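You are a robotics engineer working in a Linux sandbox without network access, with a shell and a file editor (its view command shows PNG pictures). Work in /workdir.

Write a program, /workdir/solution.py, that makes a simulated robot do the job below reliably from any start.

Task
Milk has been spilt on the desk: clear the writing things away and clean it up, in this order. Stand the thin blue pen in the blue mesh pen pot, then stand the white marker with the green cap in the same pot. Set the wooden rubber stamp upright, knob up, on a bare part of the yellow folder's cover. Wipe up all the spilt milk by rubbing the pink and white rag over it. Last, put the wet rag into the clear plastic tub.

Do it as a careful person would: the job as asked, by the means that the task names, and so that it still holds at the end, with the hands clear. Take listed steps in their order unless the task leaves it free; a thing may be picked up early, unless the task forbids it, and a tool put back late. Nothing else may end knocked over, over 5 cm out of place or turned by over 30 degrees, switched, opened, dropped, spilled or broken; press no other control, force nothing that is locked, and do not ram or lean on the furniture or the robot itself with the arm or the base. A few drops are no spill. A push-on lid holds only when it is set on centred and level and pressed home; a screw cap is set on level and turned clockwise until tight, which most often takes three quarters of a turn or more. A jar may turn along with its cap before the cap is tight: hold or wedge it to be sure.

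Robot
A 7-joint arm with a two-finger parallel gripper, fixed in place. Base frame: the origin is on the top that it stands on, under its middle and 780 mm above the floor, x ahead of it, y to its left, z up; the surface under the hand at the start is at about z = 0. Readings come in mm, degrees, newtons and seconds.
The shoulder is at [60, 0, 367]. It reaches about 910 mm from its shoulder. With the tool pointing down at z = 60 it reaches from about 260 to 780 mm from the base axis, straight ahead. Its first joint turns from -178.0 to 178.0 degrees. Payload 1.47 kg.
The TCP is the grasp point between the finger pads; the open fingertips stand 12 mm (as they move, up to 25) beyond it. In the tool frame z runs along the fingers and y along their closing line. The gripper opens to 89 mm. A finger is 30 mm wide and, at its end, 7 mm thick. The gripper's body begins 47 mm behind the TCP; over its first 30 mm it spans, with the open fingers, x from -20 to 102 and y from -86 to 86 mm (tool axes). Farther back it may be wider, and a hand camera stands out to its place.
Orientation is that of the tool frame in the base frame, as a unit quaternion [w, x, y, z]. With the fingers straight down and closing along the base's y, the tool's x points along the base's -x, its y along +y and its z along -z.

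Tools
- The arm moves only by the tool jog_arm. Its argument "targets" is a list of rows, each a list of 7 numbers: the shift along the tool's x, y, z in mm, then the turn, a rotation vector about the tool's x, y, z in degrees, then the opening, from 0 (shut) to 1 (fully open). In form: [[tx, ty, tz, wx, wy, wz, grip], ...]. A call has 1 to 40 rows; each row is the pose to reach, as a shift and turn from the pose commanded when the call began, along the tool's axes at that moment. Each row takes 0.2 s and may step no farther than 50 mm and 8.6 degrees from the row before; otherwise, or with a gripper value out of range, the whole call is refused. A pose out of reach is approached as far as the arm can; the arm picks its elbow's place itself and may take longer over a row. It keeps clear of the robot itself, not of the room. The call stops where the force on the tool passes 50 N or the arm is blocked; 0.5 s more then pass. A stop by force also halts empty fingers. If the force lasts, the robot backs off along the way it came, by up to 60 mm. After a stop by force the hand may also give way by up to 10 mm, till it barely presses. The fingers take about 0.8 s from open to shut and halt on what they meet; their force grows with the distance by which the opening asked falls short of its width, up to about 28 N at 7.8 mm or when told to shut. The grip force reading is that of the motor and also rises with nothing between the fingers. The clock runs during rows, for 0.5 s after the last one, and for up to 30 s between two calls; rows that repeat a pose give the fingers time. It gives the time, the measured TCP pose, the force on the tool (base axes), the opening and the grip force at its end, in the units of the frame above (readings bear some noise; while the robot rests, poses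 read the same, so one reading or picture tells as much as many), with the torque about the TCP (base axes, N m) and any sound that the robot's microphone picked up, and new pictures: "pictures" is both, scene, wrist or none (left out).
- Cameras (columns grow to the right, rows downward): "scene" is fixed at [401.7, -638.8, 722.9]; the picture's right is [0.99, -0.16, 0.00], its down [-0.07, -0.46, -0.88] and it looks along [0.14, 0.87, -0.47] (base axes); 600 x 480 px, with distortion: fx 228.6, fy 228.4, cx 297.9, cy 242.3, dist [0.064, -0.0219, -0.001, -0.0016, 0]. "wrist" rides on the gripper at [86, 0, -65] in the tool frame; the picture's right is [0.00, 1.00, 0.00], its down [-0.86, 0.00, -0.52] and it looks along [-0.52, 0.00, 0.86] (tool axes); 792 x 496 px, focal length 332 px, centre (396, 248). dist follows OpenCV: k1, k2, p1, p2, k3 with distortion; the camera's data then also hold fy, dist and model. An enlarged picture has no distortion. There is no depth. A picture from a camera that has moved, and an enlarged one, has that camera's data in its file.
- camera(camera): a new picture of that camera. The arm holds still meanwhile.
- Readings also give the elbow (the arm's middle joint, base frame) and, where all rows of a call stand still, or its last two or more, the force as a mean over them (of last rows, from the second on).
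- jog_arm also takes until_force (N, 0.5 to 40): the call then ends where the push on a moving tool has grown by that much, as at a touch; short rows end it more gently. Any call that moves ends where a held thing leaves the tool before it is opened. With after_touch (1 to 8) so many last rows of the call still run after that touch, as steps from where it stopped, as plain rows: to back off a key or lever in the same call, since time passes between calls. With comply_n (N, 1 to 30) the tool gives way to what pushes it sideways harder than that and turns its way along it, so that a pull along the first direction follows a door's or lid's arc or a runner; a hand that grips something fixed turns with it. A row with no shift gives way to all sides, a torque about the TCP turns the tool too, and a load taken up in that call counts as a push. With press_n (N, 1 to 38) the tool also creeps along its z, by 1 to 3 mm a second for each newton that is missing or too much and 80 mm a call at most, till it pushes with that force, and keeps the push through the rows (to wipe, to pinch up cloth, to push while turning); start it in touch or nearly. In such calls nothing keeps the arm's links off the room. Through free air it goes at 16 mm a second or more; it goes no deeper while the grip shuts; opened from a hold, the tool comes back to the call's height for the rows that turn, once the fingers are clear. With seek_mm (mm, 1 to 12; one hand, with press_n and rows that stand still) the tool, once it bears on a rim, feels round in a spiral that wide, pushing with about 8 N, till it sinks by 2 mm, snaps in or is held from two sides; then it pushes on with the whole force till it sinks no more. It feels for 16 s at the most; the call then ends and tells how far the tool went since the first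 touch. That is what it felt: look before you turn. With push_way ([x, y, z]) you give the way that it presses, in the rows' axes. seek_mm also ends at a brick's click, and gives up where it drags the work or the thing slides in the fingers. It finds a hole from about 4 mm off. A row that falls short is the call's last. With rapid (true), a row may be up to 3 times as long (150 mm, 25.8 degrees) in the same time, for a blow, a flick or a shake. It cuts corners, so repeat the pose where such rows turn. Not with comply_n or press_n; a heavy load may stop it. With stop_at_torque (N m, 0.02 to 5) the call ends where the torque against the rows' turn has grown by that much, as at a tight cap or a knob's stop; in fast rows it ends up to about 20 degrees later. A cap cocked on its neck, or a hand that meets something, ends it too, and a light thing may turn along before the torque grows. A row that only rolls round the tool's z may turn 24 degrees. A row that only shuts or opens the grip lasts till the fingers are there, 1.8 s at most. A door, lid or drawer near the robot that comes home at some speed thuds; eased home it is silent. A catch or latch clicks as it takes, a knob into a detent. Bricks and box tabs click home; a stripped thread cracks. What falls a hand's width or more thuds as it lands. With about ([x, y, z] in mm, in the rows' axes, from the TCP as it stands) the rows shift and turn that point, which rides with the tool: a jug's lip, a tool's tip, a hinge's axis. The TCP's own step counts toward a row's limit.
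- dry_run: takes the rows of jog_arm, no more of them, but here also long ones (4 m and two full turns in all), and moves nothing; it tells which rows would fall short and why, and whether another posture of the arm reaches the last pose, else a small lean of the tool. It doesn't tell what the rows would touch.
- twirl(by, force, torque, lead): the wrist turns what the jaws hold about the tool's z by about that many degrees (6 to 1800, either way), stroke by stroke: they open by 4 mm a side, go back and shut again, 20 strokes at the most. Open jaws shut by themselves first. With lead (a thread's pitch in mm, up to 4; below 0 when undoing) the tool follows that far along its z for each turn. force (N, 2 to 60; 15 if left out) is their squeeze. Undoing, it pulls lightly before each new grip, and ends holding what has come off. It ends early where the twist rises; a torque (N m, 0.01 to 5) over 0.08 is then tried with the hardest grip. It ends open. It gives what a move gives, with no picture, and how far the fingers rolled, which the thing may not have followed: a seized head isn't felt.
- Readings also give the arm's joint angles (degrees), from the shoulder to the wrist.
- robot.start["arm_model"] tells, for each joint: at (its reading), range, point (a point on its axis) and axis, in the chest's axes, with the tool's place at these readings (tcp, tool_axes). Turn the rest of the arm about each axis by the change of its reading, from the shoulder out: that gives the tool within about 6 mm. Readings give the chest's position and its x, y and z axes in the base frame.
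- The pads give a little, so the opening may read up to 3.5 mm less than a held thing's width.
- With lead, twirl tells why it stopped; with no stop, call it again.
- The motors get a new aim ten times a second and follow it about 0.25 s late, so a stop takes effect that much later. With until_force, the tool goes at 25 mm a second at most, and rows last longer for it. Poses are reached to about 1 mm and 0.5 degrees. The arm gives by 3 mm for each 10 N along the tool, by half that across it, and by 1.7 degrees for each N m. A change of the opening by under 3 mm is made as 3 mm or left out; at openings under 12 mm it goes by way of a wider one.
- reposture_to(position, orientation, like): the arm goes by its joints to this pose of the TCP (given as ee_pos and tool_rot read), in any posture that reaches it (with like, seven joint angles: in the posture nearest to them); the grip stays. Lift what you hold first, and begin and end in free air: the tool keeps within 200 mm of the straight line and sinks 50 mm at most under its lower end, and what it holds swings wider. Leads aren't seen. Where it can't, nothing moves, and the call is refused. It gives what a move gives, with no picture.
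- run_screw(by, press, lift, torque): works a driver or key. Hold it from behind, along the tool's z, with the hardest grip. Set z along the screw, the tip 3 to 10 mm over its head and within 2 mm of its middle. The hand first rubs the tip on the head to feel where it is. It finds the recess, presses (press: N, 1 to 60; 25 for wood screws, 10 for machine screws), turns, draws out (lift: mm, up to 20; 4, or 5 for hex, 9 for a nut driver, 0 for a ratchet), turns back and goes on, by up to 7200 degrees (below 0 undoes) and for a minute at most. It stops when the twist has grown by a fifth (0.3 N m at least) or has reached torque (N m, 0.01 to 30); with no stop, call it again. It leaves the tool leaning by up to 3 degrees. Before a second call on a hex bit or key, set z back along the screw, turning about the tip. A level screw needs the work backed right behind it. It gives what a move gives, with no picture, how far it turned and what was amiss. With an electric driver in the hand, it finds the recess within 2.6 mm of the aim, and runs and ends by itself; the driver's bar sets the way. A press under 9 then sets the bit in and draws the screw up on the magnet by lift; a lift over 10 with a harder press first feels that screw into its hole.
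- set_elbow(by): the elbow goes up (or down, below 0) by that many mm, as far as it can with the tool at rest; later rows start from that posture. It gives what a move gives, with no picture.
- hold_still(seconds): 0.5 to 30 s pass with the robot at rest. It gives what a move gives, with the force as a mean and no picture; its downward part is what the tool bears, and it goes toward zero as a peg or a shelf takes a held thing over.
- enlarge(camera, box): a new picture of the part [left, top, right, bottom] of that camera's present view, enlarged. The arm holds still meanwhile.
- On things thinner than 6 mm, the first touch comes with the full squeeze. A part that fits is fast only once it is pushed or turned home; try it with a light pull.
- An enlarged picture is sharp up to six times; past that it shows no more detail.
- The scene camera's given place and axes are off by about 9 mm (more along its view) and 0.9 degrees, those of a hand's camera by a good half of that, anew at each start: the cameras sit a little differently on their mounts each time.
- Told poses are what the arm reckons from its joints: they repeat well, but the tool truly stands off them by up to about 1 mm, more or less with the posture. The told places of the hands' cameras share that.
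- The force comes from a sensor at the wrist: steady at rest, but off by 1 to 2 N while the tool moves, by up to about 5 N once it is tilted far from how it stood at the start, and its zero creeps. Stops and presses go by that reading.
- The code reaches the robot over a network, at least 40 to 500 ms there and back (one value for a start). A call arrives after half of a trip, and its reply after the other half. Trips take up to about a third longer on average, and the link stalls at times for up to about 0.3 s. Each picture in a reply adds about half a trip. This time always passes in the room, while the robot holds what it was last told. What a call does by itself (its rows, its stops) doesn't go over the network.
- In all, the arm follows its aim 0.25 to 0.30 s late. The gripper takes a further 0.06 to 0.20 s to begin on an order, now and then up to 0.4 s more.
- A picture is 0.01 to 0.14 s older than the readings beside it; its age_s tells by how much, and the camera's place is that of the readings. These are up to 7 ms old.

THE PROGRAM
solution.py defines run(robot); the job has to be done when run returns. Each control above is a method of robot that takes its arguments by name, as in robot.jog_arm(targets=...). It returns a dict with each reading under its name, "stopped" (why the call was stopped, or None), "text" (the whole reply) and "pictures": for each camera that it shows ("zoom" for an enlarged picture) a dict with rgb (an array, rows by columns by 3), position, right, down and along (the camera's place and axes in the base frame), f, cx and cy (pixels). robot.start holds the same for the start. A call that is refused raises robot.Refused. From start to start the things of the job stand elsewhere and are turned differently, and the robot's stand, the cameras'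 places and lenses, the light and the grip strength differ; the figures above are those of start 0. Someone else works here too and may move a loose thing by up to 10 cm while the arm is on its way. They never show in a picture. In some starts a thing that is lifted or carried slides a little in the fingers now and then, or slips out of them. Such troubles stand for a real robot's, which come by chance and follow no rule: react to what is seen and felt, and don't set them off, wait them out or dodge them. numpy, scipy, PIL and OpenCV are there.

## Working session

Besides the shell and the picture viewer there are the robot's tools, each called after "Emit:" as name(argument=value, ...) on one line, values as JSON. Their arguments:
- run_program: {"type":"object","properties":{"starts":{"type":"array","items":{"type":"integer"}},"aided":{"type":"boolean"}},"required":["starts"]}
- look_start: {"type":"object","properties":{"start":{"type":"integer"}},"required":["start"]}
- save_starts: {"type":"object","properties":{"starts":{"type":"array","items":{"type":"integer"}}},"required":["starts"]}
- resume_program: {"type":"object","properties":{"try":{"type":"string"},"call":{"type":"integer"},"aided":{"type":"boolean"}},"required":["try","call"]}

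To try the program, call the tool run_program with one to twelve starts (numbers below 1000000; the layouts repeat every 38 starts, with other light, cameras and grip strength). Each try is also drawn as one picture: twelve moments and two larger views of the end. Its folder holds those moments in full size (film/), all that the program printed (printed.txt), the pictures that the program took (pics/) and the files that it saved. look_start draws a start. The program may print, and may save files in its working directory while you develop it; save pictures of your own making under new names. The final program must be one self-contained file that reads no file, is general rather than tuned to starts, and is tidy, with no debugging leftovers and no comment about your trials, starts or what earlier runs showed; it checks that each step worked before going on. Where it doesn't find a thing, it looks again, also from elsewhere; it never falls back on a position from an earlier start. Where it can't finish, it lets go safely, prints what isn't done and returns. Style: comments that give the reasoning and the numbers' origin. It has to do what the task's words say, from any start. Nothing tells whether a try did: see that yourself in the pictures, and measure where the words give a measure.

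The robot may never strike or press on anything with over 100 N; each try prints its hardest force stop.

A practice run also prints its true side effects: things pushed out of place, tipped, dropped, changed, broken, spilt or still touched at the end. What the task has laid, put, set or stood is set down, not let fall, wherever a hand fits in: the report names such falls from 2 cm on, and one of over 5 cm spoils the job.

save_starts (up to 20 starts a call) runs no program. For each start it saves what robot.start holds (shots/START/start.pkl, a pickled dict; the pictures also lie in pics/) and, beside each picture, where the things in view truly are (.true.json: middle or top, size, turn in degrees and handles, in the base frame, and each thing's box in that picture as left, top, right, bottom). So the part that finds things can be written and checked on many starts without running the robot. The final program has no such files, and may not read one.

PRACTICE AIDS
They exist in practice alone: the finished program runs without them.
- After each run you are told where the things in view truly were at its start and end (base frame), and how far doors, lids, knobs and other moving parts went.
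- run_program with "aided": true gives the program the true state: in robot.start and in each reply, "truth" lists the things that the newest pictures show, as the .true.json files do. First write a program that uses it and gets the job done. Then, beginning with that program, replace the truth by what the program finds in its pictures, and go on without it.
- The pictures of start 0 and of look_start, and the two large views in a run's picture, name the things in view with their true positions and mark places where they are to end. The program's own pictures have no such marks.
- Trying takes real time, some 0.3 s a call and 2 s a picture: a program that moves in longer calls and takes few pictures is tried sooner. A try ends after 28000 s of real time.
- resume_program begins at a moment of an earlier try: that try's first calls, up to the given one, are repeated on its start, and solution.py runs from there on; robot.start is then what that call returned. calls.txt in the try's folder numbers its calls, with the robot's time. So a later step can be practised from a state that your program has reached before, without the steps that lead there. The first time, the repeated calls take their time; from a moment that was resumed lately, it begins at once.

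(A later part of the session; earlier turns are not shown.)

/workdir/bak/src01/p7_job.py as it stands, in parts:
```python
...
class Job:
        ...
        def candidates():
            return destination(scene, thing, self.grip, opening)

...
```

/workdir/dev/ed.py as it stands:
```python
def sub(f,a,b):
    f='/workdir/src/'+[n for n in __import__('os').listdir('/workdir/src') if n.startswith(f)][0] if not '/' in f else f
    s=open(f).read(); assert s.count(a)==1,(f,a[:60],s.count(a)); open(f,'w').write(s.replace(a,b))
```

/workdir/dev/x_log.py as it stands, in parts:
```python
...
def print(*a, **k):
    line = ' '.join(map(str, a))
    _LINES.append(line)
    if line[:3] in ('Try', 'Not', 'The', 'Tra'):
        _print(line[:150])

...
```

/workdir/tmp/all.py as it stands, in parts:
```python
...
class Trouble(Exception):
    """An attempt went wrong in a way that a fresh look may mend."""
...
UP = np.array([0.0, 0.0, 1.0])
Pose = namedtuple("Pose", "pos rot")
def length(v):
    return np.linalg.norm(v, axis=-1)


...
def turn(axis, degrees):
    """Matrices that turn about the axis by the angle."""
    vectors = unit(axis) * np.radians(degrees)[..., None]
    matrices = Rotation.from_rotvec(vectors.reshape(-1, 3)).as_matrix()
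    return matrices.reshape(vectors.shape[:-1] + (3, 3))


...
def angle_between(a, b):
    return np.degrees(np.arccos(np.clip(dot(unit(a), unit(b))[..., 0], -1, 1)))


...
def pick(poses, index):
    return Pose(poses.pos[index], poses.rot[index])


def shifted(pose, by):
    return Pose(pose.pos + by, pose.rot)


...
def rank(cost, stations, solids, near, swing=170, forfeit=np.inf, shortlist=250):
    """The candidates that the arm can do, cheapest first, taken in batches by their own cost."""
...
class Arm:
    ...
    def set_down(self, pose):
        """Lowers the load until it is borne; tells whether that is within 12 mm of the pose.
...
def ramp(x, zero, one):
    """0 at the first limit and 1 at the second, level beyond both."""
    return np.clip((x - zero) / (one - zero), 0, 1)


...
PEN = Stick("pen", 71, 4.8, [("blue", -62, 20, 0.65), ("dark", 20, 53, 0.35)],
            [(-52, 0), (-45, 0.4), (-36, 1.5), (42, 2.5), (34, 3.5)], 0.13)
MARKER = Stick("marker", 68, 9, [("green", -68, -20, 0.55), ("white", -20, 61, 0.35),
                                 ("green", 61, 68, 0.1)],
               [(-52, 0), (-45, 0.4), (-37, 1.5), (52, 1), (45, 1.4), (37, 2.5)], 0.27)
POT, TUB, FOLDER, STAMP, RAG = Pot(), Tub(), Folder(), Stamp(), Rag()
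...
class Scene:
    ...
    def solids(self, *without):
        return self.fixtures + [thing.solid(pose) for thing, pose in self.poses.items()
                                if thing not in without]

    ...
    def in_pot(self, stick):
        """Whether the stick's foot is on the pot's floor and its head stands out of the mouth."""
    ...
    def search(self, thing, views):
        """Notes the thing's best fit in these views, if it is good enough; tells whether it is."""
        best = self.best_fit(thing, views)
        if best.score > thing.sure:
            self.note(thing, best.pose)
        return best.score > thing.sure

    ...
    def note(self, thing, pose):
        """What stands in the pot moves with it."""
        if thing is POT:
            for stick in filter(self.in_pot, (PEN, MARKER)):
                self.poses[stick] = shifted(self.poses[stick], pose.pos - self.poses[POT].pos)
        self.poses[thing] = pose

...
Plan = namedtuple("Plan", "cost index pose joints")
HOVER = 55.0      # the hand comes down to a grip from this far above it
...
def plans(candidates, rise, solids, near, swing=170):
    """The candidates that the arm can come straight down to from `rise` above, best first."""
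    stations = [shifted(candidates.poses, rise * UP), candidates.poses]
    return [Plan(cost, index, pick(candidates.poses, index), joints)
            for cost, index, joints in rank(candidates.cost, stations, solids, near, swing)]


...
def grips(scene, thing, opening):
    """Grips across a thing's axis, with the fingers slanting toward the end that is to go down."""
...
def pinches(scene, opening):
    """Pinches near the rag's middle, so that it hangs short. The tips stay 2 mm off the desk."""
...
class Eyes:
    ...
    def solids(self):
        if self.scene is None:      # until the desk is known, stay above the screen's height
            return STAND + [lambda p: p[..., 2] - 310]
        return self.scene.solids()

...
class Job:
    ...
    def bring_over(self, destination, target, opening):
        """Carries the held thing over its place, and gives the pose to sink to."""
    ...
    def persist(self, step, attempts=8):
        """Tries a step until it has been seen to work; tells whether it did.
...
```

```bash
cd /workdir && for f in runs/0{17,19,20,21,22,26}_*/log.txt; do awk -v f=$f '/^== put/{p++} /fit pen/ && p>=1 && n<3 {n++; print substr(f,6,14), $0}' $f; done | cut -c1-150 | sed 's/  */ /g' | head -130
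```

```text
017_start111/l fit pen 3v 0.55 at [426. -81.5 62.7] z[-0.43, -0.33, -0.84] err [3. 1.5 0.7] 0.4s
017_start111/l fit pen 6v 0.44 at [407.1 -87.2 69.8] z[-0.11, -0.32, -0.94] err [-15.9 -4.2 7.8] 0.9s
017_start111/l fit pen 6v 0.50 at [428.9 -60.1 71.6] z[-0.26, -0.02, -0.97] err [ 2.9 25.9 9.6] 0.8s
017_start88/lo fit pen 6v 0.82 at [825.1 -78.6 4.8] z[0.98, 0.22, 0.0] err [-0.9 0.4 -1.2] 0.2s
017_start88/lo fit pen 3v 0.53 at [680.5 37.2 70.1] z[-0.07, 0.32, 0.95] err [ 1.5 -2.8 -2.9] 0.4s
017_start88/lo fit pen 6v 0.47 at [681.7 38.7 71.3] z[-0.1, -0.25, -0.96] err [ 2.7 -1.3 -1.7] 0.8s
017_start94/lo fit pen 3v 0.55 at [ 465.9 -100.1 72. ] z[-0.09, -0.22, 0.97] err [-4.1 1.9 -2. ] 0.3s
017_start94/lo fit pen 6v 0.52 at [ 467.6 -107.3 73.5] z[0.11, 0.04, -0.99] err [-2.4 -5.3 -0.5] 0.8s
017_start96/lo fit pen 3v 0.66 at [628. 26.3 67.6] z[-0.27, 0.32, -0.91] err [-2. 7.3 5.6] 0.4s
017_start96/lo fit pen 6v 0.59 at [626.4 27. 67.6] z[-0.27, 0.32, -0.91] err [-3.6 8. 5.6] 0.9s
017_start99/lo fit pen 3v 0.61 at [642.2 -63.9 71.5] z[-0.04, -0.26, 0.97] err [ 2.2 0.1 -2.5] 0.4s
017_start99/lo fit pen 6v 0.64 at [637.2 -58.7 68.1] z[0.12, -0.38, 0.92] err [-2.8 5.3 -5.9] 0.9s
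019_start154/l fit pen 3v 0.72 at [593.6 16.2 70.8] z[-0.23, 0.19, -0.95] err [ 0.6 -0.8 -1.2] 0.4s
019_start154/l fit pen 9v 0.49 at [593.8 16.8 70.8] z[0.23, -0.19, 0.95] err [ 0.8 -0.2 -1.2] 1.4s
019_start154/l fit pen 9v 0.48 at [596.2 16.8 71.8] z[0.15, -0.2, 0.97] err [ 3.2 -0.2 -0.2] 1.1s
019_start155/l fit pen 3v 0.62 at [ 396.4 -437.4 64.7] z[-0.27, -0.41, 0.87] err [ 4.4 5.6 -5.3] 0.4s
019_start155/l fit pen 6v 0.71 at [ 394.5 -436.7 65. ] z[-0.21, -0.44, 0.87] err [ 2.5 6.3 -5. ] 0.7s
019_start156/l fit pen 3v 0.69 at [ 381.9 -423.7 71.5] z[-0.24, -0.1, 0.97] err [ 3.9 0.3 -2.5] 0.4s
019_start156/l fit pen 6v 0.80 at [ 381.5 -424. 71.5] z[-0.24, -0.1, 0.97] err [ 3.5 0. -2.5] 0.7s
019_start156/l fit pen 9v 0.44 at [ 383.8 -428.3 71.5] z[-0.26, -0.04, 0.96] err [ 5.8 -3.3 -2.5] 1.0s
019_start159/l fit pen 3v 0.54 at [ 229.4 -389.2 71.7] z[0.2, 0.15, -0.97] err [ 0.4 1.8 -2.3] 0.5s
019_start159/l fit pen 6v 0.58 at [ 227. -390.9 72.7] z[0.17, 0.09, -0.98] err [-2. 0.1 -1.3] 0.7s
019_start159/l fit pen 6v 0.49 at [ 227.5 -391.1 72.7] z[0.17, 0.09, -0.98] err [-1.5 -0.1 -1.3] 0.7s
019_start160/l fit pen 3v 0.67 at [571.2 -36.4 71.3] z[-0.1, 0.25, -0.96] err [-1.8 0.6 -1.7] 0.4s
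019_start160/l fit pen 6v 0.52 at [573.2 -40.9 73.6] z[0.03, -0.1, 1.0] err [-0.8 -3.9 0.6] 0.7s
019_start162/l fit pen 3v 0.61 at [ 370. -416.3 71.6] z[0.22, 0.13, -0.97] err [ 0. 2.7 -2.4] 0.4s
019_start162/l fit pen 6v 0.45 at [ 381.2 -424.4 67.6] z[-0.41, -0.04, 0.91] err [10.2 -2.4 -5.4] 0.8s
019_start162/l fit pen 6v 0.42 at [ 379.7 -415.6 71.7] z[-0.14, -0.21, 0.97] err [ 8.7 6.4 -1.3] 0.8s
019_start171/l fit pen 3v 0.47 at [ 220.1 -355.2 67.6] z[-0.14, 0.39, -0.91] err [-8.9 1.8 5.6] 0.4s
019_start171/l fit pen 6v 0.59 at [ 228.6 -355.3 65.2] z[-0.35, 0.33, -0.88] err [-0.4 1.7 3.2] 0.9s
019_start171/l fit pen 6v 0.59 at [ 228.6 -375.2 67.9] z[-0.36, 0.19, -0.91] err [ -0.4 -18.2 5.9] 0.7s
019_start187/l fit pen 3v 0.47 at [419.2 -83.5 65.2] z[-0.48, 0.0, -0.88] err [-2.8 2.5 3.2] 0.3s
019_start187/l fit pen 6v 0.62 at [418.2 -84.6 65.3] z[-0.47, -0.07, -0.88] err [-3.8 1.4 3.3] 0.9s
019_start187/l fit pen 6v 0.59 at [417.7 -84.5 65.3] z[-0.47, -0.07, -0.88] err [-4.3 1.5 3.3] 0.7s
020_start191/l fit pen 3v 0.53 at [437.8 -96.8 69.5] z[-0.15, -0.32, 0.94] err [ 1.8 4.2 -4.5] 0.4s
020_start191/l fit pen 6v 0.65 at [ 436.5 -101.3 71.8] z[0.15, 0.2, -0.97] err [ 0.5 -0.3 -2.2] 0.8s
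020_start191/l fit pen 6v 0.49 at [ 436. -103.2 72.9] z[-0.12, -0.13, 0.98] err [-0. -2.2 -0.1] 0.8s
020_start192/l fit pen 3v 0.60 at [604.8 -40. 71.5] z[-0.04, -0.26, 0.97] err [ 3.8 1. -2.5] 0.4s
020_start192/l fit pen 6v 0.53 at [595.3 -7. 70.9] z[0.0, -0.29, 0.96] err [-7.7 24. 1.9] 0.7s
020_start195/l fit pen 3v 0.72 at [459.1 -78.2 67.6] z[-0.23, -0.35, -0.91] err [-1.9 -2.2 -3.4] 0.4s
020_start195/l fit pen 6v 0.51 at [463.6 -81. 70.3] z[0.3, 0.1, 0.95] err [ 2.6 -5. -0.7] 0.7s
020_start214/l fit pen 6v 0.82 at [ 802. -115.7 4.8] z[0.96, -0.29, 0.0] err [ 0. -0.7 0.8] 0.2s
020_start214/l fit pen 3v 0.71 at [ 522.9 -107.4 70.3] z[-0.03, -0.32, 0.95] err [-2.1 2.6 -2.7] 0.4s
020_start214/l fit pen 6v 0.69 at [ 521.1 -109.4 71.6] z[0.0, -0.26, 0.97] err [-3.9 0.6 -1.4] 0.8s
020_start216/l fit pen 3v 0.80 at [480.2 -72.3 71.7] z[0.2, -0.15, -0.97] err [ 0.2 -0.3 -1.3] 0.4s
020_start216/l fit pen 6v 0.58 at [479.2 -71.2 71.7] z[0.2, -0.15, -0.97] err [-1.8 -0.2 -1.3] 0.7s
020_start218/l fit pen 3v 0.69 at [384. 423. 71.6] z[0.22, 0.13, -0.97] err [-1. 3. -1.4] 0.4s
020_start218/l fit pen 6v 0.62 at [385.4 422.5 71.4] z[-0.26, -0.07, 0.96] err [ 0.4 2.5 -1.6] 1.0s
020_start218/l fit pen 6v 0.58 at [385.4 422.5 71.4] z[0.26, 0.07, -0.96] err [ 0.4 2.5 -1.6] 0.9s
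020_start221/l fit pen 3v 0.84 at [ 262.6 -409.1 71.5] z[-0.2, 0.16, 0.97] err [ 1.6 -2.1 -1.5] 0.3s
020_start221/l fit pen 6v 0.44 at [ 263.5 -415.8 68.4] z[-0.28, 0.27, 0.92] err [-2.5 -4.8 -1.6] 0.8s
020_start221/l fit pen 6v 0.45 at [ 264.5 -414.1 73.6] z[-0.06, 0.08, 0.99] err [-1.5 -3.1 3.6] 0.6s
020_start226/l fit pen 3v 0.57 at [533.8 -62.4 71.2] z[0.13, -0.25, -0.96] err [ 1.8 0.6 -0.8] 0.4s
020_start226/l fit pen 9v 0.52 at [532.4 -60.5 72.4] z[-0.08, 0.19, 0.98] err [0.4 2.5 0.4] 1.2s
021_start228/l fit pen 3v 0.79 at [ 531.8 -109.2 71.7] z[-0.2, -0.15, 0.97] err [ 2.8 -2.2 -2.3] 0.4s
021_start228/l fit pen 6v 0.58 at [532.2 -99.7 73.2] z[-0.14, 0.05, 0.99] err [ 3.2 7.3 -0.8] 0.8s
021_start228/l fit pen 6v 0.55 at [ 531.4 -103.6 70.3] z[-0.26, -0.19, 0.95] err [ 1.4 3.4 -2.7] 0.7s
021_start234/l fit pen 3v 0.66 at [440.8 -50.2 71.3] z[0.1, -0.25, -0.96] err [-0.2 -1.2 -1.7] 0.4s
021_start234/l fit pen 6v 0.42 at [466.4 -71.6 66.9] z[0.1, 0.42, 0.9] err [ 22.4 -15.6 -2.1] 0.7s
021_start237/l fit pen 3v 0.64 at [648.3 -43. 71.7] z[-0.06, 0.24, -0.97] err [-2.7 1. -2.3] 0.4s
021_start237/l fit pen 6v 0.59 at [648.1 -44.3 72.8] z[-0.02, 0.18, -0.98] err [-2.9 -0.3 -1.2] 0.7s
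021_start239/l fit pen 3v 0.66 at [549.3 -62.9 71.4] z[-0.07, 0.26, -0.96] err [-1.7 -1.9 -0.6] 0.4s
021_start239/l fit pen 6v 0.78 at [550.2 -62.5 71.4] z[-0.07, 0.26, -0.96] err [-0.8 -1.5 -0.6] 0.8s
021_start239/l fit pen 6v 0.61 at [555.4 -68.4 74. ] z[0.01, 0.02, -1.0] err [ 3.4 -8.4 2. ] 0.8s
021_start240/l fit pen 3v 0.65 at [680.6 -10.5 71.4] z[-0.07, 0.26, -0.96] err [-1.4 -0.5 -2.6] 0.5s
021_start240/l fit pen 10v 0.42 at [683.5 -14.8 73.6] z[0.01, 0.1, -0.99] err [ 4.5 -12.8 5.6] 1.4s
021_start240/l fit pen 6v 0.47 at [679.8 -13.5 72.9] z[0.0, 0.18, -0.98] err [ 0.8 -11.5 4.9] 0.9s
021_start241/l fit pen 3v 0.50 at [596.5 7.8 72.5] z[-0.19, 0.07, -0.98] err [-14.5 -3.2 10.5] 0.4s
021_start241/l fit pen 6v 0.62 at [613.7 9.5 62.6] z[-0.54, 0.06, -0.84] err [ 2.7 -1.5 0.6] 0.8s
021_start241/l fit pen 6v 0.57 at [632.2 1.5 71.6] z[0.17, 0.2, 0.97] err [21.2 -8.5 9.6] 0.8s
021_start242/l fit pen 3v 0.57 at [571.3 -72.9 70.3] z[-0.16, -0.28, 0.95] err [ 0.3 3.1 -2.7] 0.4s
021_start242/l fit pen 6v 0.65 at [570.6 -59.3 73.7] z[-0.06, -0.08, 1.0] err [-2.4 11.7 3.7] 0.8s
021_start263/l fit pen 3v 0.57 at [415.9 -79.9 67.3] z[-0.42, 0.07, -0.91] err [-5.1 5.1 5.3] 0.4s
021_start263/l fit pen 6v 0.53 at [424.4 -87.9 62.8] z[0.54, 0.04, 0.84] err [ 3.4 -2.9 0.8] 0.8s
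021_start263/l fit pen 6v 0.57 at [419.2 -85.3 65.2] z[-0.46, 0.14, -0.88] err [-1.8 -0.3 3.2] 0.7s
022_start243/l fit pen 3v 0.61 at [601.7 -22.1 70.3] z[-0.04, -0.32, 0.95] err [ 2.7 4.9 -3.7] 0.4s
022_start243/l fit pen 6v 0.49 at [597.3 -31.9 74. ] z[0.0, 0.02, -1.0] err [ 0.3 -4.9 -0. ] 1.1s
022_start244/l fit pen 3v 0.71 at [ 483. -100.9 71.5] z[-0.1, 0.25, -0.96] err [-5. 0.1 -0.5] 0.5s
022_start244/l fit pen 6v 0.54 at [486.3 -89.1 73.1] z[-0.13, 0.08, -0.99] err [-1.7 11.9 1.1] 0.9s
022_start245/l fit pen 3v 0.58 at [616.1 -18.7 70.3] z[0.0, 0.32, -0.95] err [-0.9 1.3 -1.7] 0.5s
022_start245/l fit pen 6v 0.60 at [617.7 -27.5 73.7] z[0.08, 0.03, -1.0] err [ 3.7 -14.5 5.7] 0.9s
022_start249/l fit pen 3v 0.66 at [411.7 -62.5 68. ] z[0.35, 0.2, -0.92] err [5.7 4.5 6. ] 0.5s
022_start249/l fit pen 6v 0.57 at [403. -69.5 62.8] z[0.45, 0.3, -0.84] err [-3. -2.5 0.8] 1.1s
022_start249/l fit pen 6v 0.53 at [403.3 -68.6 62.8] z[0.45, 0.3, -0.84] err [-2.7 -1.6 0.8] 0.9s
022_start250/l fit pen 3v 0.72 at [ 470.6 -100.8 71.6] z[0.0, -0.26, 0.97] err [ 0.6 2.2 -2.4] 0.4s
022_start250/l fit pen 6v 0.61 at [ 474.6 -101. 71.4] z[0.07, -0.26, 0.96] err [ 4.6 2. -2.6] 0.9s
022_start250/l fit pen 6v 0.60 at [467.3 -85. 67.9] z[0.07, -0.4, 0.91] err [-1.7 7. 0.9] 1.0s
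022_start253/l fit pen 3v 0.69 at [546.6 -85. 67.8] z[-0.4, 0.05, -0.91] err [-1.4 0. -2.2] 0.5s
022_start253/l fit pen 6v 0.83 at [543.5 -77. 70.2] z[-0.3, -0.13, -0.95] err [-4.5 8. 0.2] 0.8s
022_start253/l fit pen 6v 0.62 at [550.7 -91.4 69.9] z[-0.29, -0.17, -0.94] err [ 15.7 -10.4 7.9] 0.9s
022_start255/l fit pen 3v 0.81 at [585.2 -55.2 70. ] z[-0.22, 0.25, 0.94] err [-1.8 -0.2 -0. ] 0.5s
022_start255/l fit pen 6v 0.78 at [587.9 -58.3 67.8] z[-0.25, 0.32, 0.91] err [ 0.9 -2.3 -2.2] 0.9s
022_start278/l fit pen 6v 0.74 at [848.1 -82.3 4.8] z[0.95, 0.31, 0.0] err [ 3.1 -1.3 -1.2] 0.2s
022_start278/l fit pen 6v 0.79 at [832.8 -82.9 4.8] z[0.93, 0.38, 0.0] err [ 1.8 0.1 -1.2] 0.2s
022_start278/l fit pen 3v 0.57 at [678.5 -10.9 71.4] z[0.07, 0.26, -0.96] err [ 1.5 -0.9 -2.6] 0.4s
026_start1012/ fit pen 3v 0.54 at [510.6 -88.2 69.8] z[-0.06, -0.33, 0.94] err [-2.4 16.8 -3.2] 0.4s
026_start1012/ fit pen 6v 0.59 at [ 511.4 -105.2 71.8] z[-0.15, -0.2, 0.97] err [-1.6 -0.2 -1.2] 0.8s
026_start1012/ fit pen 6v 0.56 at [515.5 -61.9 73.6] z[-0.04, -0.1, 0.99] err [ 3.5 42.1 0.6] 1.0s
```

```bash
cd /workdir && cat src/p2*; sed -n 75,104p runs/023_start1012/calls.txt | tr '\n' ';'
```

```text
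# ----------------------------------------------------------------------------------
# Moving the arm
# ----------------------------------------------------------------------------------

# The robot's own stand, measured in wrist pictures: a raised plate on a round foot,
# the arm's column, and a pole behind it.
STAND = [block(np.array([0.0, 53.0, 82.0]), np.eye(3), np.array([135.0, 176.0, 16.0])),
         drum(np.zeros(3), 115, 70), drum(SHOULDER, 64, 112), drum(SHOULDER, 55, 300),
         drum(np.array([-104.0, 179.0]), 35, 1200)]
NO_LOAD = np.zeros((0, 4))
GIVE = 0.3      # mm for each newton, as stated for the arm


class Arm:
    """The robot's tools, spoken to in base-frame poses and in millimetres of opening."""

    def __init__(self, robot):
        self.robot = robot
        self.reply = robot.start
        self.opening = FULL_OPENING      # as last asked
        self.load = NO_LOAD              # spheres round the held thing, in tool axes
        self.limp = False                # whether they hang straight down instead
        self.idle_force = 0.0            # what the sensor last read upward in free air

    @property
    def pose(self):
        w, x, y, z = self.reply["tool_rot"]
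        return Pose(np.array(self.reply["ee_pos"], float),
                    Rotation.from_quat([x, y, z, w]).as_matrix())

    @property
    def joints(self):
        return np.array(self.reply["joint angles"], float)

    @property
    def width(self):
        return self.reply["gripper_width"]

    def waypoints(self, path, step, step_angle=7.0):
        """Poses along straight lines from here through the path, at most a step apart."""
        legs = []
        for a, b in zip([self.pose, *path], path):
            angle = math.degrees(Rotation.from_matrix(a.rot.T @ b.rot).magnitude())
            count = max(1, math.ceil(max(length(b.pos - a.pos) / step, angle / step_angle)))
            legs.append(between(a, b, np.arange(1, count + 1) / count))
        return Pose(*map(np.concatenate, zip(*legs)))

    def rows(self, origin, poses):
        local = compose(invert(origin), poses)
        return np.column_stack([local.pos, Rotation.from_matrix(local.rot).as_rotvec(degrees=True),
                                np.full(len(local.pos), self.opening / FULL_OPENING)]).tolist()

    def follow(self, *path, speed=170, **options):
        """Moves through the poses; tells whether nothing stopped it. A row lasts 0.2 s."""
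        origin, poses = self.pose, self.waypoints(path, 0.2 * speed)
        for begin in range(0, len(poses.pos), 40):
            part = pick(poses, slice(begin, begin + 40))
            self.reply = self.robot.jog_arm(targets=self.rows(origin, part), **options)
            if self.reply["stopped"]:
                return False
            origin = pick(part, -1)
        return True

    def go(self, *path, **options):
        """Like follow, where the last pose has to be reached."""
        if not self.follow(*path, **options):
            raise Trouble("the arm was stopped: " + self.reply["stopped"])
        if length(self.pose.pos - path[-1].pos) > 10:
            raise Trouble("the arm fell short of its aim")

    def allows(self, path):
        """Whether the robot itself finds nothing against going through the poses."""
        rows = self.rows(self.pose, self.waypoints(path, 100, 30))
        return "would fall short" not in self.robot.dry_run(targets=rows)

    def way_up(self, rise):
        """Straight up; but beside its stand the robot rises only while it also moves outward."""
        ways = [[shifted(self.pose, aside + z * UP) for z in (min(rise, 50), rise)]
                for aside in np.outer([0, 15, 30], unit(level(self.pose.pos)))]
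        return next(filter(self.allows, ways), ways[0])

    def can_follow(self, path, solids, room):
        """Whether the arm gets through the poses, keeping its links so far from everything."""
        poses = self.waypoints(path, 25)
        clearance = link_gap(solids, tracked(self.joints, poses), poses)
        return clearance.min() >= room and self.allows(path)

    def touch_down(self, pose, beyond):
        """Sinks to the pose, or a little beyond, until the fingers bear on something.

        The last millimetres go at 5 mm/s, since a stop takes effect 0.25 s late. Then the tool
        rises again by as much as it has been bent. Returns how far above the pose it ends.
        """
        self.idle_force = self.rest()[2]
        if self.follow(shifted(pose, 4 * UP), speed=25, until_force=5):
            self.follow(shifted(pose, -beyond * UP), speed=5, until_force=3.5)
        push = self.rest()[2] - self.idle_force
        if push > 2:
            self.follow(shifted(self.pose, GIVE * (push - 0.5) * UP))
        return self.pose.pos[2] - pose.pos[2]

    def set_down(self, pose):
        """Lowers the load until it is borne; tells whether that is within 12 mm of the pose.

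        The folders rest on a keyboard, whose keys begin to give at under 1 N. So little shows
        only at rest, where readings scatter by 0.12 N; the last stretch is therefore made in
        half millimetres, each ending in rows that stand still.
        """
        if not self.follow(shifted(pose, 12 * UP), speed=25, until_force=5):
            return False
        free = [self.rest(1.0)[2]]
        while self.pose.pos[2] > pose.pos[2] - 12 and len(free) < 60:
            step = self.rows(self.pose, pick(shifted(self.pose, -0.5 * UP), None))
            self.reply = self.robot.jog_arm(targets=4 * step)
            force, limit = self.reply["ft_force"][2], np.median(free) + 0.35
            if self.reply["stopped"] or (force > limit and self.rest(1.0)[2] > limit):
                return True
            free.append(force)
        return False

    def wipe(self, poses, solids):
        """Slides the tips through the poses at their present height, pressing down with 6 N."""
        for begin in range(0, len(poses.pos), 18):
            part, here = pick(poses, slice(begin, begin + 18)), self.pose
            heights = here.pos[2] - tip_drop(here.rot, 0.0) + tip_drop(part.rot, 0.0)
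            path = [Pose(at_height(pos, z), rot) for pos, rot, z in zip(*part, heights)]
            if not self.can_follow(path, solids, 3):
                raise Trouble("the arm would come too near to something while wiping")
            if not self.follow(*path, speed=125, press_n=max(6 + self.idle_force, 1.0),
                               push_way=(-UP @ here.rot).tolist()):
                raise Trouble("the arm was stopped: " + self.reply["stopped"])

    def set_jaws(self, opening):
        self.opening = min(opening, FULL_OPENING)
        self.reply = self.robot.jog_arm(targets=[[0] * 6 + [self.opening / FULL_OPENING]])

    def rest(self, seconds=0.5):
        """Waits, and gives the mean force on the tool."""
        self.reply = self.robot.hold_still(seconds=seconds)
        return np.array(self.reply["ft_force"], float)

    def clearance(self, poses, solids):
        """For each pose, the least distance of the hand and its load from solids and desk."""
        solids = solids + [desk]
        clearance = gap_at(solids, poses, np.vstack([finger_spheres(self.width), BODY_SPHERES]))
        if len(self.load):
            riding = Pose(poses.pos, np.eye(3)) if self.limp else poses
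            clearance = np.minimum(clearance, gap_at(solids, riding, self.load))
        return clearance

    def way_gap(self, postures, solids):
        """The least clearance of arm, hand and load as the joints go through the postures."""
        poses, links = forward(np.vstack([np.linspace(a, b, 16)
                                          for a, b in zip(postures, postures[1:])]))
        return min(*self.clearance(poses, solids), *gap(solids + [desk], links, LINK_RADII))

    def travel(self, goal, solids):
        """Goes to a posture by the joints; tells whether there was a way.

        Where need be, the shoulder lifts the hand over things, or the upper arm leans forward,
        away from the pole, while the elbow lifts the hand.
        """
        start, ways = self.joints, [[self.joints, goal]]
        for size, (shoulder, elbow) in itertools.product((8, 16, 26, 38), ((-1, 0), (1, -1.3))):
            detour = size * np.array([0, shoulder, 0, elbow, 0, 0, 0])
            ways += [[start, start + share * (goal - start) + detour, goal]
                     for share in (0.5, 0.25, 0.75)]
            ways += [[start, start + detour, goal + detour, goal]]
        enough = min(30, self.way_gap([start, start], solids), self.way_gap([goal, goal], solids))
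        best, best_gap = None, min(enough, 4) - 2
        for way in ways:
            clearance = self.way_gap(way, solids)
            if clearance > best_gap + (0 if best is None else 4):
                best, best_gap = way, clearance
            if best_gap > enough - 4:
                break
        return best is not None and all(self.take_posture(joints, solids) for joints in best[1:])

    def take_posture(self, joints, solids):
        """Turns all joints evenly. If the robot refuses, its tool is led along the same curve."""
        path = list(map(Pose, *forward(np.linspace(self.joints, joints, 13)[1:])[0]))
        x, y, z, w = Rotation.from_matrix(path[-1].rot).as_quat().tolist()
        try:
            self.reply = self.robot.reposture_to(position=path[-1].pos.tolist(),
                                                 orientation=[w, x, y, z], like=joints.tolist())
        except self.robot.Refused:
            if not self.can_follow(path, solids, 10):
                return False
            self.follow(*path)
        if self.reply["stopped"]:
            raise Trouble("the arm was stopped: " + self.reply["stopped"])
        return True

    def come_over(self, plan, rise, height, solids):
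        """Goes straight over a plan's pose: up at `height` if it can, else at least by `rise`."""
        above = between(shifted(plan.pose, rise * UP),
                        Pose(at_height(plan.pose.pos, height), plan.pose.rot), np.linspace(0, 1, 6))
        postures = tracked(plan.joints, above)
        room = np.minimum(link_gap(solids, postures, above), self.clearance(above, solids))
        free = postures[np.minimum.accumulate(room) > 0]
        if len(free) and self.travel(free[-1], solids) and self.can_follow([plan.pose], solids, 0):
            return True
        return self.travel(plan.joints, solids)

    def carry(self, plan, rise, solids):
        """Takes the load to `rise` over a plan's pose on straight lines, which stay over the desk.

        It goes no higher than it must to pass everything by 18 mm. Where the arm can't follow
        such lines and then come down, it goes by the joints. Tells whether there was a way.
        """
        start, goal = self.pose, shifted(plan.pose, rise * UP)
        enough = min(18, self.clearance(start, solids), self.clearance(goal, solids)) - 2
        for height in max(start.pos[2], goal.pos[2]) + np.arange(0, 160, 25):
            path = [Pose(at_height(end.pos, height), end.rot) for end in (start, goal)] + [goal]
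            if self.clearance(self.waypoints(path, 12), solids).min() >= enough:
                if not self.can_follow(path + [plan.pose], solids, 15):
                    break
                self.go(*path)
                return True
        return self.travel(plan.joints, solids) and self.can_follow([plan.pose], solids, 0)
75 133.4 s reposture_to;76 133.6 s camera;77 139.4 s jog_arm;78 142.1 s reposture_to;79 142.3 s dry_run;80 142.5 s camera;81 142.8 s enlarge;82 148.0 s jog_arm;83 148.2 s camera;84 148.5 s enlarge;85 150.2 s hold_still;86 153.2 s jog_arm;87 155.5 s jog_arm;88 156.7 s hold_still;89 158.1 s jog_arm;90 158.3 s dry_run;91 159.9 s jog_arm;92 160.1 s camera;93 160.4 s enlarge;94 163.8 s reposture_to;95 164.3 s dry_run;96 165.8 s jog_arm;97 169.9 s reposture_to;98 170.2 s camera;99 171.8 s reposture_to;100 172.0 s camera;101 172.3 s enlarge;102 176.6 s reposture_to;103 176.8 s camera;104 181.2 s reposture_to;
```

```bash
cd /workdir && cat dev/replay.py dev/r_same.py dev/endcheck.py dev/ed.py
```

```text
# replays a logged run against given sources; hooks may be added by the caller
import glob,pickle,sys,cv2,numpy as np
def load(src='/workdir/src'):
    G={}
    text=''.join(open(f).read() for f in sorted(glob.glob(src+'/p*.py')))
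    name='/workdir/tmp/all_%s.py'%src.strip('/').split('/')[-1]; open(name,'w').write(text)
    exec(compile(text,name,'exec'),G); return G
class End(BaseException): pass
class Fake:
    class Refused(Exception): pass
    def __init__(s,prefix):
        s.L=pickle.load(open(sorted(glob.glob(f'/workdir/runs/{prefix}'))[-1]+'/log.pkl','rb')); s.i=0; s.n=0; s.truth={}
        s.start=s.dec(s.L[0][2])
    def dec(s,r):
        r=dict(r); r['pictures']={k:dict(p,rgb=cv2.imdecode(p['rgb'],1)) for k,p in r['pictures'].items()}
        for t in r.get('truth') or []: s.truth[t['name']]=t
        return r
    def __getattr__(s,name):
        def call(**kw):
            s.i+=1
            if s.i>=len(s.L) or s.L[s.i][0]!=name: raise End(f'diverged at {s.i} {name}')
            r=s.L[s.i][2]
            if isinstance(r,str): raise s.Refused(r)
            s.n+=1
            return s.dec(r)
        return call
import sys; sys.path.insert(0,'dev')
import replay, numpy as np
G=replay.load(); fake=replay.Fake(sys.argv[1]); worst=[0]
class Spy:
    start=fake.start; Refused=fake.Refused
    def __getattr__(s,name):
        def call(**kw):
            r=getattr(fake,name)(**kw); old=fake.L[fake.i][1]
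            for k in ('targets','position'):
                if k in kw and np.shape(kw[k])==np.shape(old[k]): worst[0]=max(worst[0],np.abs(np.array(kw[k])-old[k]).max())
            return r
        return call
try: G['run'](Spy())
except replay.End as e: print(e)
print(sys.argv[1],fake.i,'of',len(fake.L)-1,'largest difference',worst[0])
# for add-on-free runs: milk before/after (top views), and the stamp, pot and tub in the last survey
import sys; sys.path.insert(0,'dev')
from t_plan import *
def pic(f):
    d=json.load(open(f)); d['rgb']=cv2.imread(f[:-5]+'.png')[...,::-1].copy(); return View({k:(np.array(v) if isinstance(v,list) else v) for k,v in d.items()})
ims=[];names=[]
for run in sorted(sum([glob.glob('runs/'+a) for a in sys.argv[1:]],[])):
    n=int(run.split('start')[1]); T=layout(n%38); f=T['yellow folder']; D=turn(UP,f['yaw']-6); F=level(f['centre'])
    W=sorted(glob.glob(run+'/pics/*wrist.json')); first=[pic(x) for x in W[1:9]]; last=[pic(x) for x in W[-int(os.environ.get("LAST",6)):]]
    def top(V,c,half,z=0):
        ch=Chart(c,half,2*half/239); P=c*[1,1,0]+(ch.points-level(c))@D.T+z*UP
        V=[v for v in V if v.sample(np.ones(v.rgb.shape[:2],np.float32),P).mean()>.97] or V
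        v=min(V,key=lambda v:length(v.place-c)+3*length(level(v.place-c)))
        return v.sample(v.rgb,P)[::-1][:240,:240]
    milk=F+D@[200,-322,0]
    ims+=[top(first,milk,125),top(last,milk,125),top(last,F+D@[110,-40,0],110,22),top(last,np.array(T['clear tub']['centre'],float),125,30)]
    names+=[f'{n} before',f'{n} after',f'{n} stamp',f'{n} tub']
mont([np.ascontiguousarray(i[...,::-1]) for i in ims],8,'/workdir/tmp/b.png',names)
def sub(f,a,b):
    f='/workdir/src/'+[n for n in __import__('os').listdir('/workdir/src') if n.startswith(f)][0] if not '/' in f else f
    s=open(f).read(); assert s.count(a)==1,(f,a[:60],s.count(a)); open(f,'w').write(s.replace(a,b))
```

```bash
cd /workdir && cp -r src bak/src08 && grep -n "def ramp" -A4 src/p*.py && grep -n "def angle_between" -A4 src/p1* && grep -n "def rank" -A48 src/p1* && grep -n "plans(" src/*.py dev/*.py && sed -n 1,45p src/p1*
```

```text
src/p3_view.py:71:def ramp(x, zero, one):
src/p3_view.py-72-    """0 at the first limit and 1 at the second, level beyond both."""
src/p3_view.py-73-    return np.clip((x - zero) / (one - zero), 0, 1)
src/p3_view.py-74-
src/p3_view.py-75-
74:def angle_between(a, b):
75-    return np.degrees(np.arccos(np.clip(dot(unit(a), unit(b))[..., 0], -1, 1)))
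76-
77-
78-def frame(z, y):
393:def rank(cost, stations, solids, near, swing=170, forfeit=np.inf, shortlist=250):
394-    """The candidates that the arm can do, cheapest first, taken in batches by their own cost."""
395-    order = np.argsort(cost, kind="stable")
396-    order = order[np.isfinite(cost[order])]
397-    options = []
398-    for begin in range(0, len(order), shortlist):
399-        batch = order[begin:begin + shortlist]
400-        if options and cost[batch[0]] > options[0].cost - 0.5:
401-            break
402-        extras, postures = best_postures([pick(poses, batch) for poses in stations],
403-                                         solids, near, swing, forfeit)
404-        options += [Option(cost[index] + extra, index, joints)
405-                    for index, extra, joints in zip(batch, extras, postures) if extra < np.inf]
406-        options.sort(key=lambda option: option.cost)
407-    return options
src/p6_plan.py:16:def plans(candidates, rise, solids, near, swing=170):
src/p8_job.py:103:            options = plans(grips(scene, thing, opening), HOVER, scene.solids(), self.arm.joints)
src/p8_job.py:106:                ends = plans(destination(scene, thing, grip, opening), thing.rise, scene.solids(),
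src/p8_job.py:165:            options = plans(destination(scene, thing, self.grip, opening), thing.rise,
src/p8_job.py:240:        options = plans(pinches(scene, opening), HOVER, scene.solids(), arm.joints)
dev/t_plan.py:34:        grip=compose(invert(p.pose),S.poses.pop(th)); O=plans(dest(S,th,grip,2*th.radius+20),th.rise,S.solids(),p.joints,90); e=J.eyes.in_plain_view(O,th.rise); blk=f'b{J.eyes.blocking(O[0],th.rise):.1f}>{J.eyes.blocking(e,th.rise):.1f}'
dev/t_plan.py:38:    r=plans(pinches(S,70),HOVER,S.solids(),J.arm.joints); t=plans(into_tub(S,RAG,None,40),190,S.solids(),J.arm.joints)
"""Clears the writing things off a desk, wipes up spilt milk and puts the rag away.

Everything is found with the wrist camera, which is first calibrated on the pattern
of the desk cloth. Each grip and each put-down is picked from many candidate poses by
reach and by clearance, and each step is checked by eye or by touch before the next.
Units: mm, degrees and newtons, in the robot's base frame; the desk top is z = 0.
"""
import copy
import functools
import itertools
import math
from collections import namedtuple

import cv2
import numpy as np
from scipy import ndimage, optimize
from scipy.spatial.transform import Rotation


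class Trouble(Exception):
    """An attempt went wrong in a way that a fresh look may mend."""


# ----------------------------------------------------------------------------------
# Vectors and solids. Functions take single values or arrays of them alike.
# ----------------------------------------------------------------------------------

UP = np.array([0.0, 0.0, 1.0])
Pose = namedtuple("Pose", "pos rot")


def length(v):
    return np.linalg.norm(v, axis=-1)


def unit(v):
    v = np.asarray(v, float)
    return v / np.maximum(length(v), 1e-9)[..., None]


def dot(a, b):
    return (a * b).sum(-1, keepdims=True)


def level(v):
```

```bash
cd /workdir && cat > tmp/e.py <<'EOF'
import sys; sys.path.insert(0,'/workdir/dev')
from ed import sub
sub('p6', '''def plans(candidates, rise, solids, near, swing=170):
    """The candidates that the arm can come straight down to from `rise` above, best first."""
    stations = [shifted(candidates.poses, rise * UP), candidates.poses]
    return [Plan(cost, index, pick(candidates.poses, index), joints)
            for cost, index, joints in rank(candidates.cost, stations, solids, near, swing)]
''', '''def plans(scene, candidates, rise, near, swing=170):
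    """The candidates that the arm can come straight down to from `rise` above, best first.

    What has once barred the hand's way may not show in the pictures. So poses cost more as
    far as they are like a barred one: within a pot's width, and from the same side.
    """
    poses, costs = candidates
    for barred in scene.barred:
        costs = costs + 6 * ramp(length(poses.pos - barred.pos), 80, 20) \\
            * ramp(angle_between(poses.rot[:, :, 2], barred.rot[:, 2]), 90, 20)
    options = rank(costs, [shifted(poses, rise * UP), poses], scene.solids(), near, swing)
    return [Plan(cost, index, pick(poses, index), joints) for cost, index, joints in options]
''')
sub('p5', '''        self.earlier = {}                    # the fixed camera's views of each thing where it is
''', '''        self.earlier = {}                    # the fixed camera's views of each thing where it is
        self.barred = []                     # tool poses that the hand has failed to get to
''')
sub('p8', "plans(grips(scene, thing, opening), HOVER, scene.solids(), self.arm.joints)",
    "plans(scene, grips(scene, thing, opening), HOVER, self.arm.joints)")
sub('p8', '''plans(destination(scene, thing, grip, opening), thing.rise, scene.solids(),
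''', '''plans(scene, destination(scene, thing, grip, opening), thing.rise,
''')
sub('p8', '''plans(destination(scene, thing, self.grip, opening), thing.rise,
                            scene.solids(), arm.joints, 90)''', '''plans(scene, destination(scene, thing, self.grip, opening), thing.rise,
                            arm.joints, 90)''')
sub('p8', "plans(pinches(scene, opening), HOVER, scene.solids(), arm.joints)",
    "plans(scene, pinches(scene, opening), HOVER, arm.joints)")
sub('p8', '''    # Holding
''', '''    def barred(self, pose, words):
        """Notes a pose that the hand has failed to get to, and gives the trouble to raise."""
        self.scene.barred.append(pose)
        return Trouble(words)

    # Holding
''')
sub('p8', 'raise Trouble(f"there is no way to the {thing.name}")', 'raise self.barred(plan.pose, f"there is no way to the {thing.name}")')
sub('p8', 'raise Trouble(f"the fingers met something over the {thing.name}")', 'raise self.barred(pose, f"the fingers met something over the {thing.name}")')
sub('p8', 'raise Trouble(f"there is no way to carry the {thing.name}")', 'raise self.barred(plan.pose, f"there is no way to carry the {thing.name}")')
sub('p8', '''        if not self.arm.set_down(self.bring_over(destination, target, opening)):
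            raise Trouble(f"the {self.held.name} doesn't touch down where it should")
''', '''        pose = self.bring_over(destination, target, opening)
        if not self.arm.set_down(pose):
            raise self.barred(pose, f"the {self.held.name} doesn't touch down where it should")
''')
sub('p7', '''        if scene.in_pot(thing):      # it stays there unless it shows elsewhere; another may hide it
            scene.search(thing, scene.survey)
            return True
        earlier = scene.poses.get(thing)
''', '''        earlier = scene.poses.get(thing)
        if scene.in_pot(thing):      # it stays there unless it shows elsewhere; another may hide it
            if scene.search(thing, scene.survey) and scene.in_pot(thing):
                scene.note(thing, earlier)      # from so far off, its lean is easily misjudged
            return True
''')
EOF
python tmp/e.py && sed -i 's/plans(dest(S,th,grip,2\*th.radius+20),th.rise,S.solids(),/plans(S,dest(S,th,grip,2*th.radius+20),th.rise,/; s/plans(pinches(S,70),HOVER,S.solids(),/plans(S,pinches(S,70),HOVER,/; s/plans(into_tub(S,RAG,None,40),190,S.solids(),/plans(S,into_tub(S,RAG,None,40),190,/' dev/t_plan.py
cat > dev/x_blind.py <<'EOF'


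# ---- development add-on: spoils the program's own estimate of the pen, to test the barred poses ----
_stand = Job.stand_marker
def _blind(self):
    scene = self.scene
    if scene.in_pot(PEN) and not scene.in_pot(MARKER) and not getattr(self, 'spoilt', False):
        self.spoilt = True
        pot, half = scene.poses[POT].pos, turn(UP, 180.0)
        scene.poses[PEN] = Pose(pot + half @ (scene.poses[PEN].pos - pot), half @ scene.poses[PEN].rot)
        print('SPOILT pen estimate')
    _stand(self)
Job.stand_marker = _blind
def _short(robot):
    job = Job(robot)
    print('The sticks:', job.persist(job.stand_pen), job.persist(job.stand_marker))
_run = _short
EOF
cat dev/build.sh; dev/build.sh && python dev/tidy.py; dev/build.sh dev/x_log.py dev/x_blind.py
```

```text
#!/bin/bash
# build solution.py from the parts, plus optional dev add-ons
cd /workdir && cat src/p*.py "$@" > solution.py && python3 -m py_compile solution.py && wc -l solution.py
2345 solution.py
unused arg into_tub rag
unused arg into_tub grip
unused arg rag_aside rag
unused arg rag_aside grip
2346 lines; Counter()
2299         """Tries a step until it has been seen to work; tells whether it did.
2510 solution.py
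```

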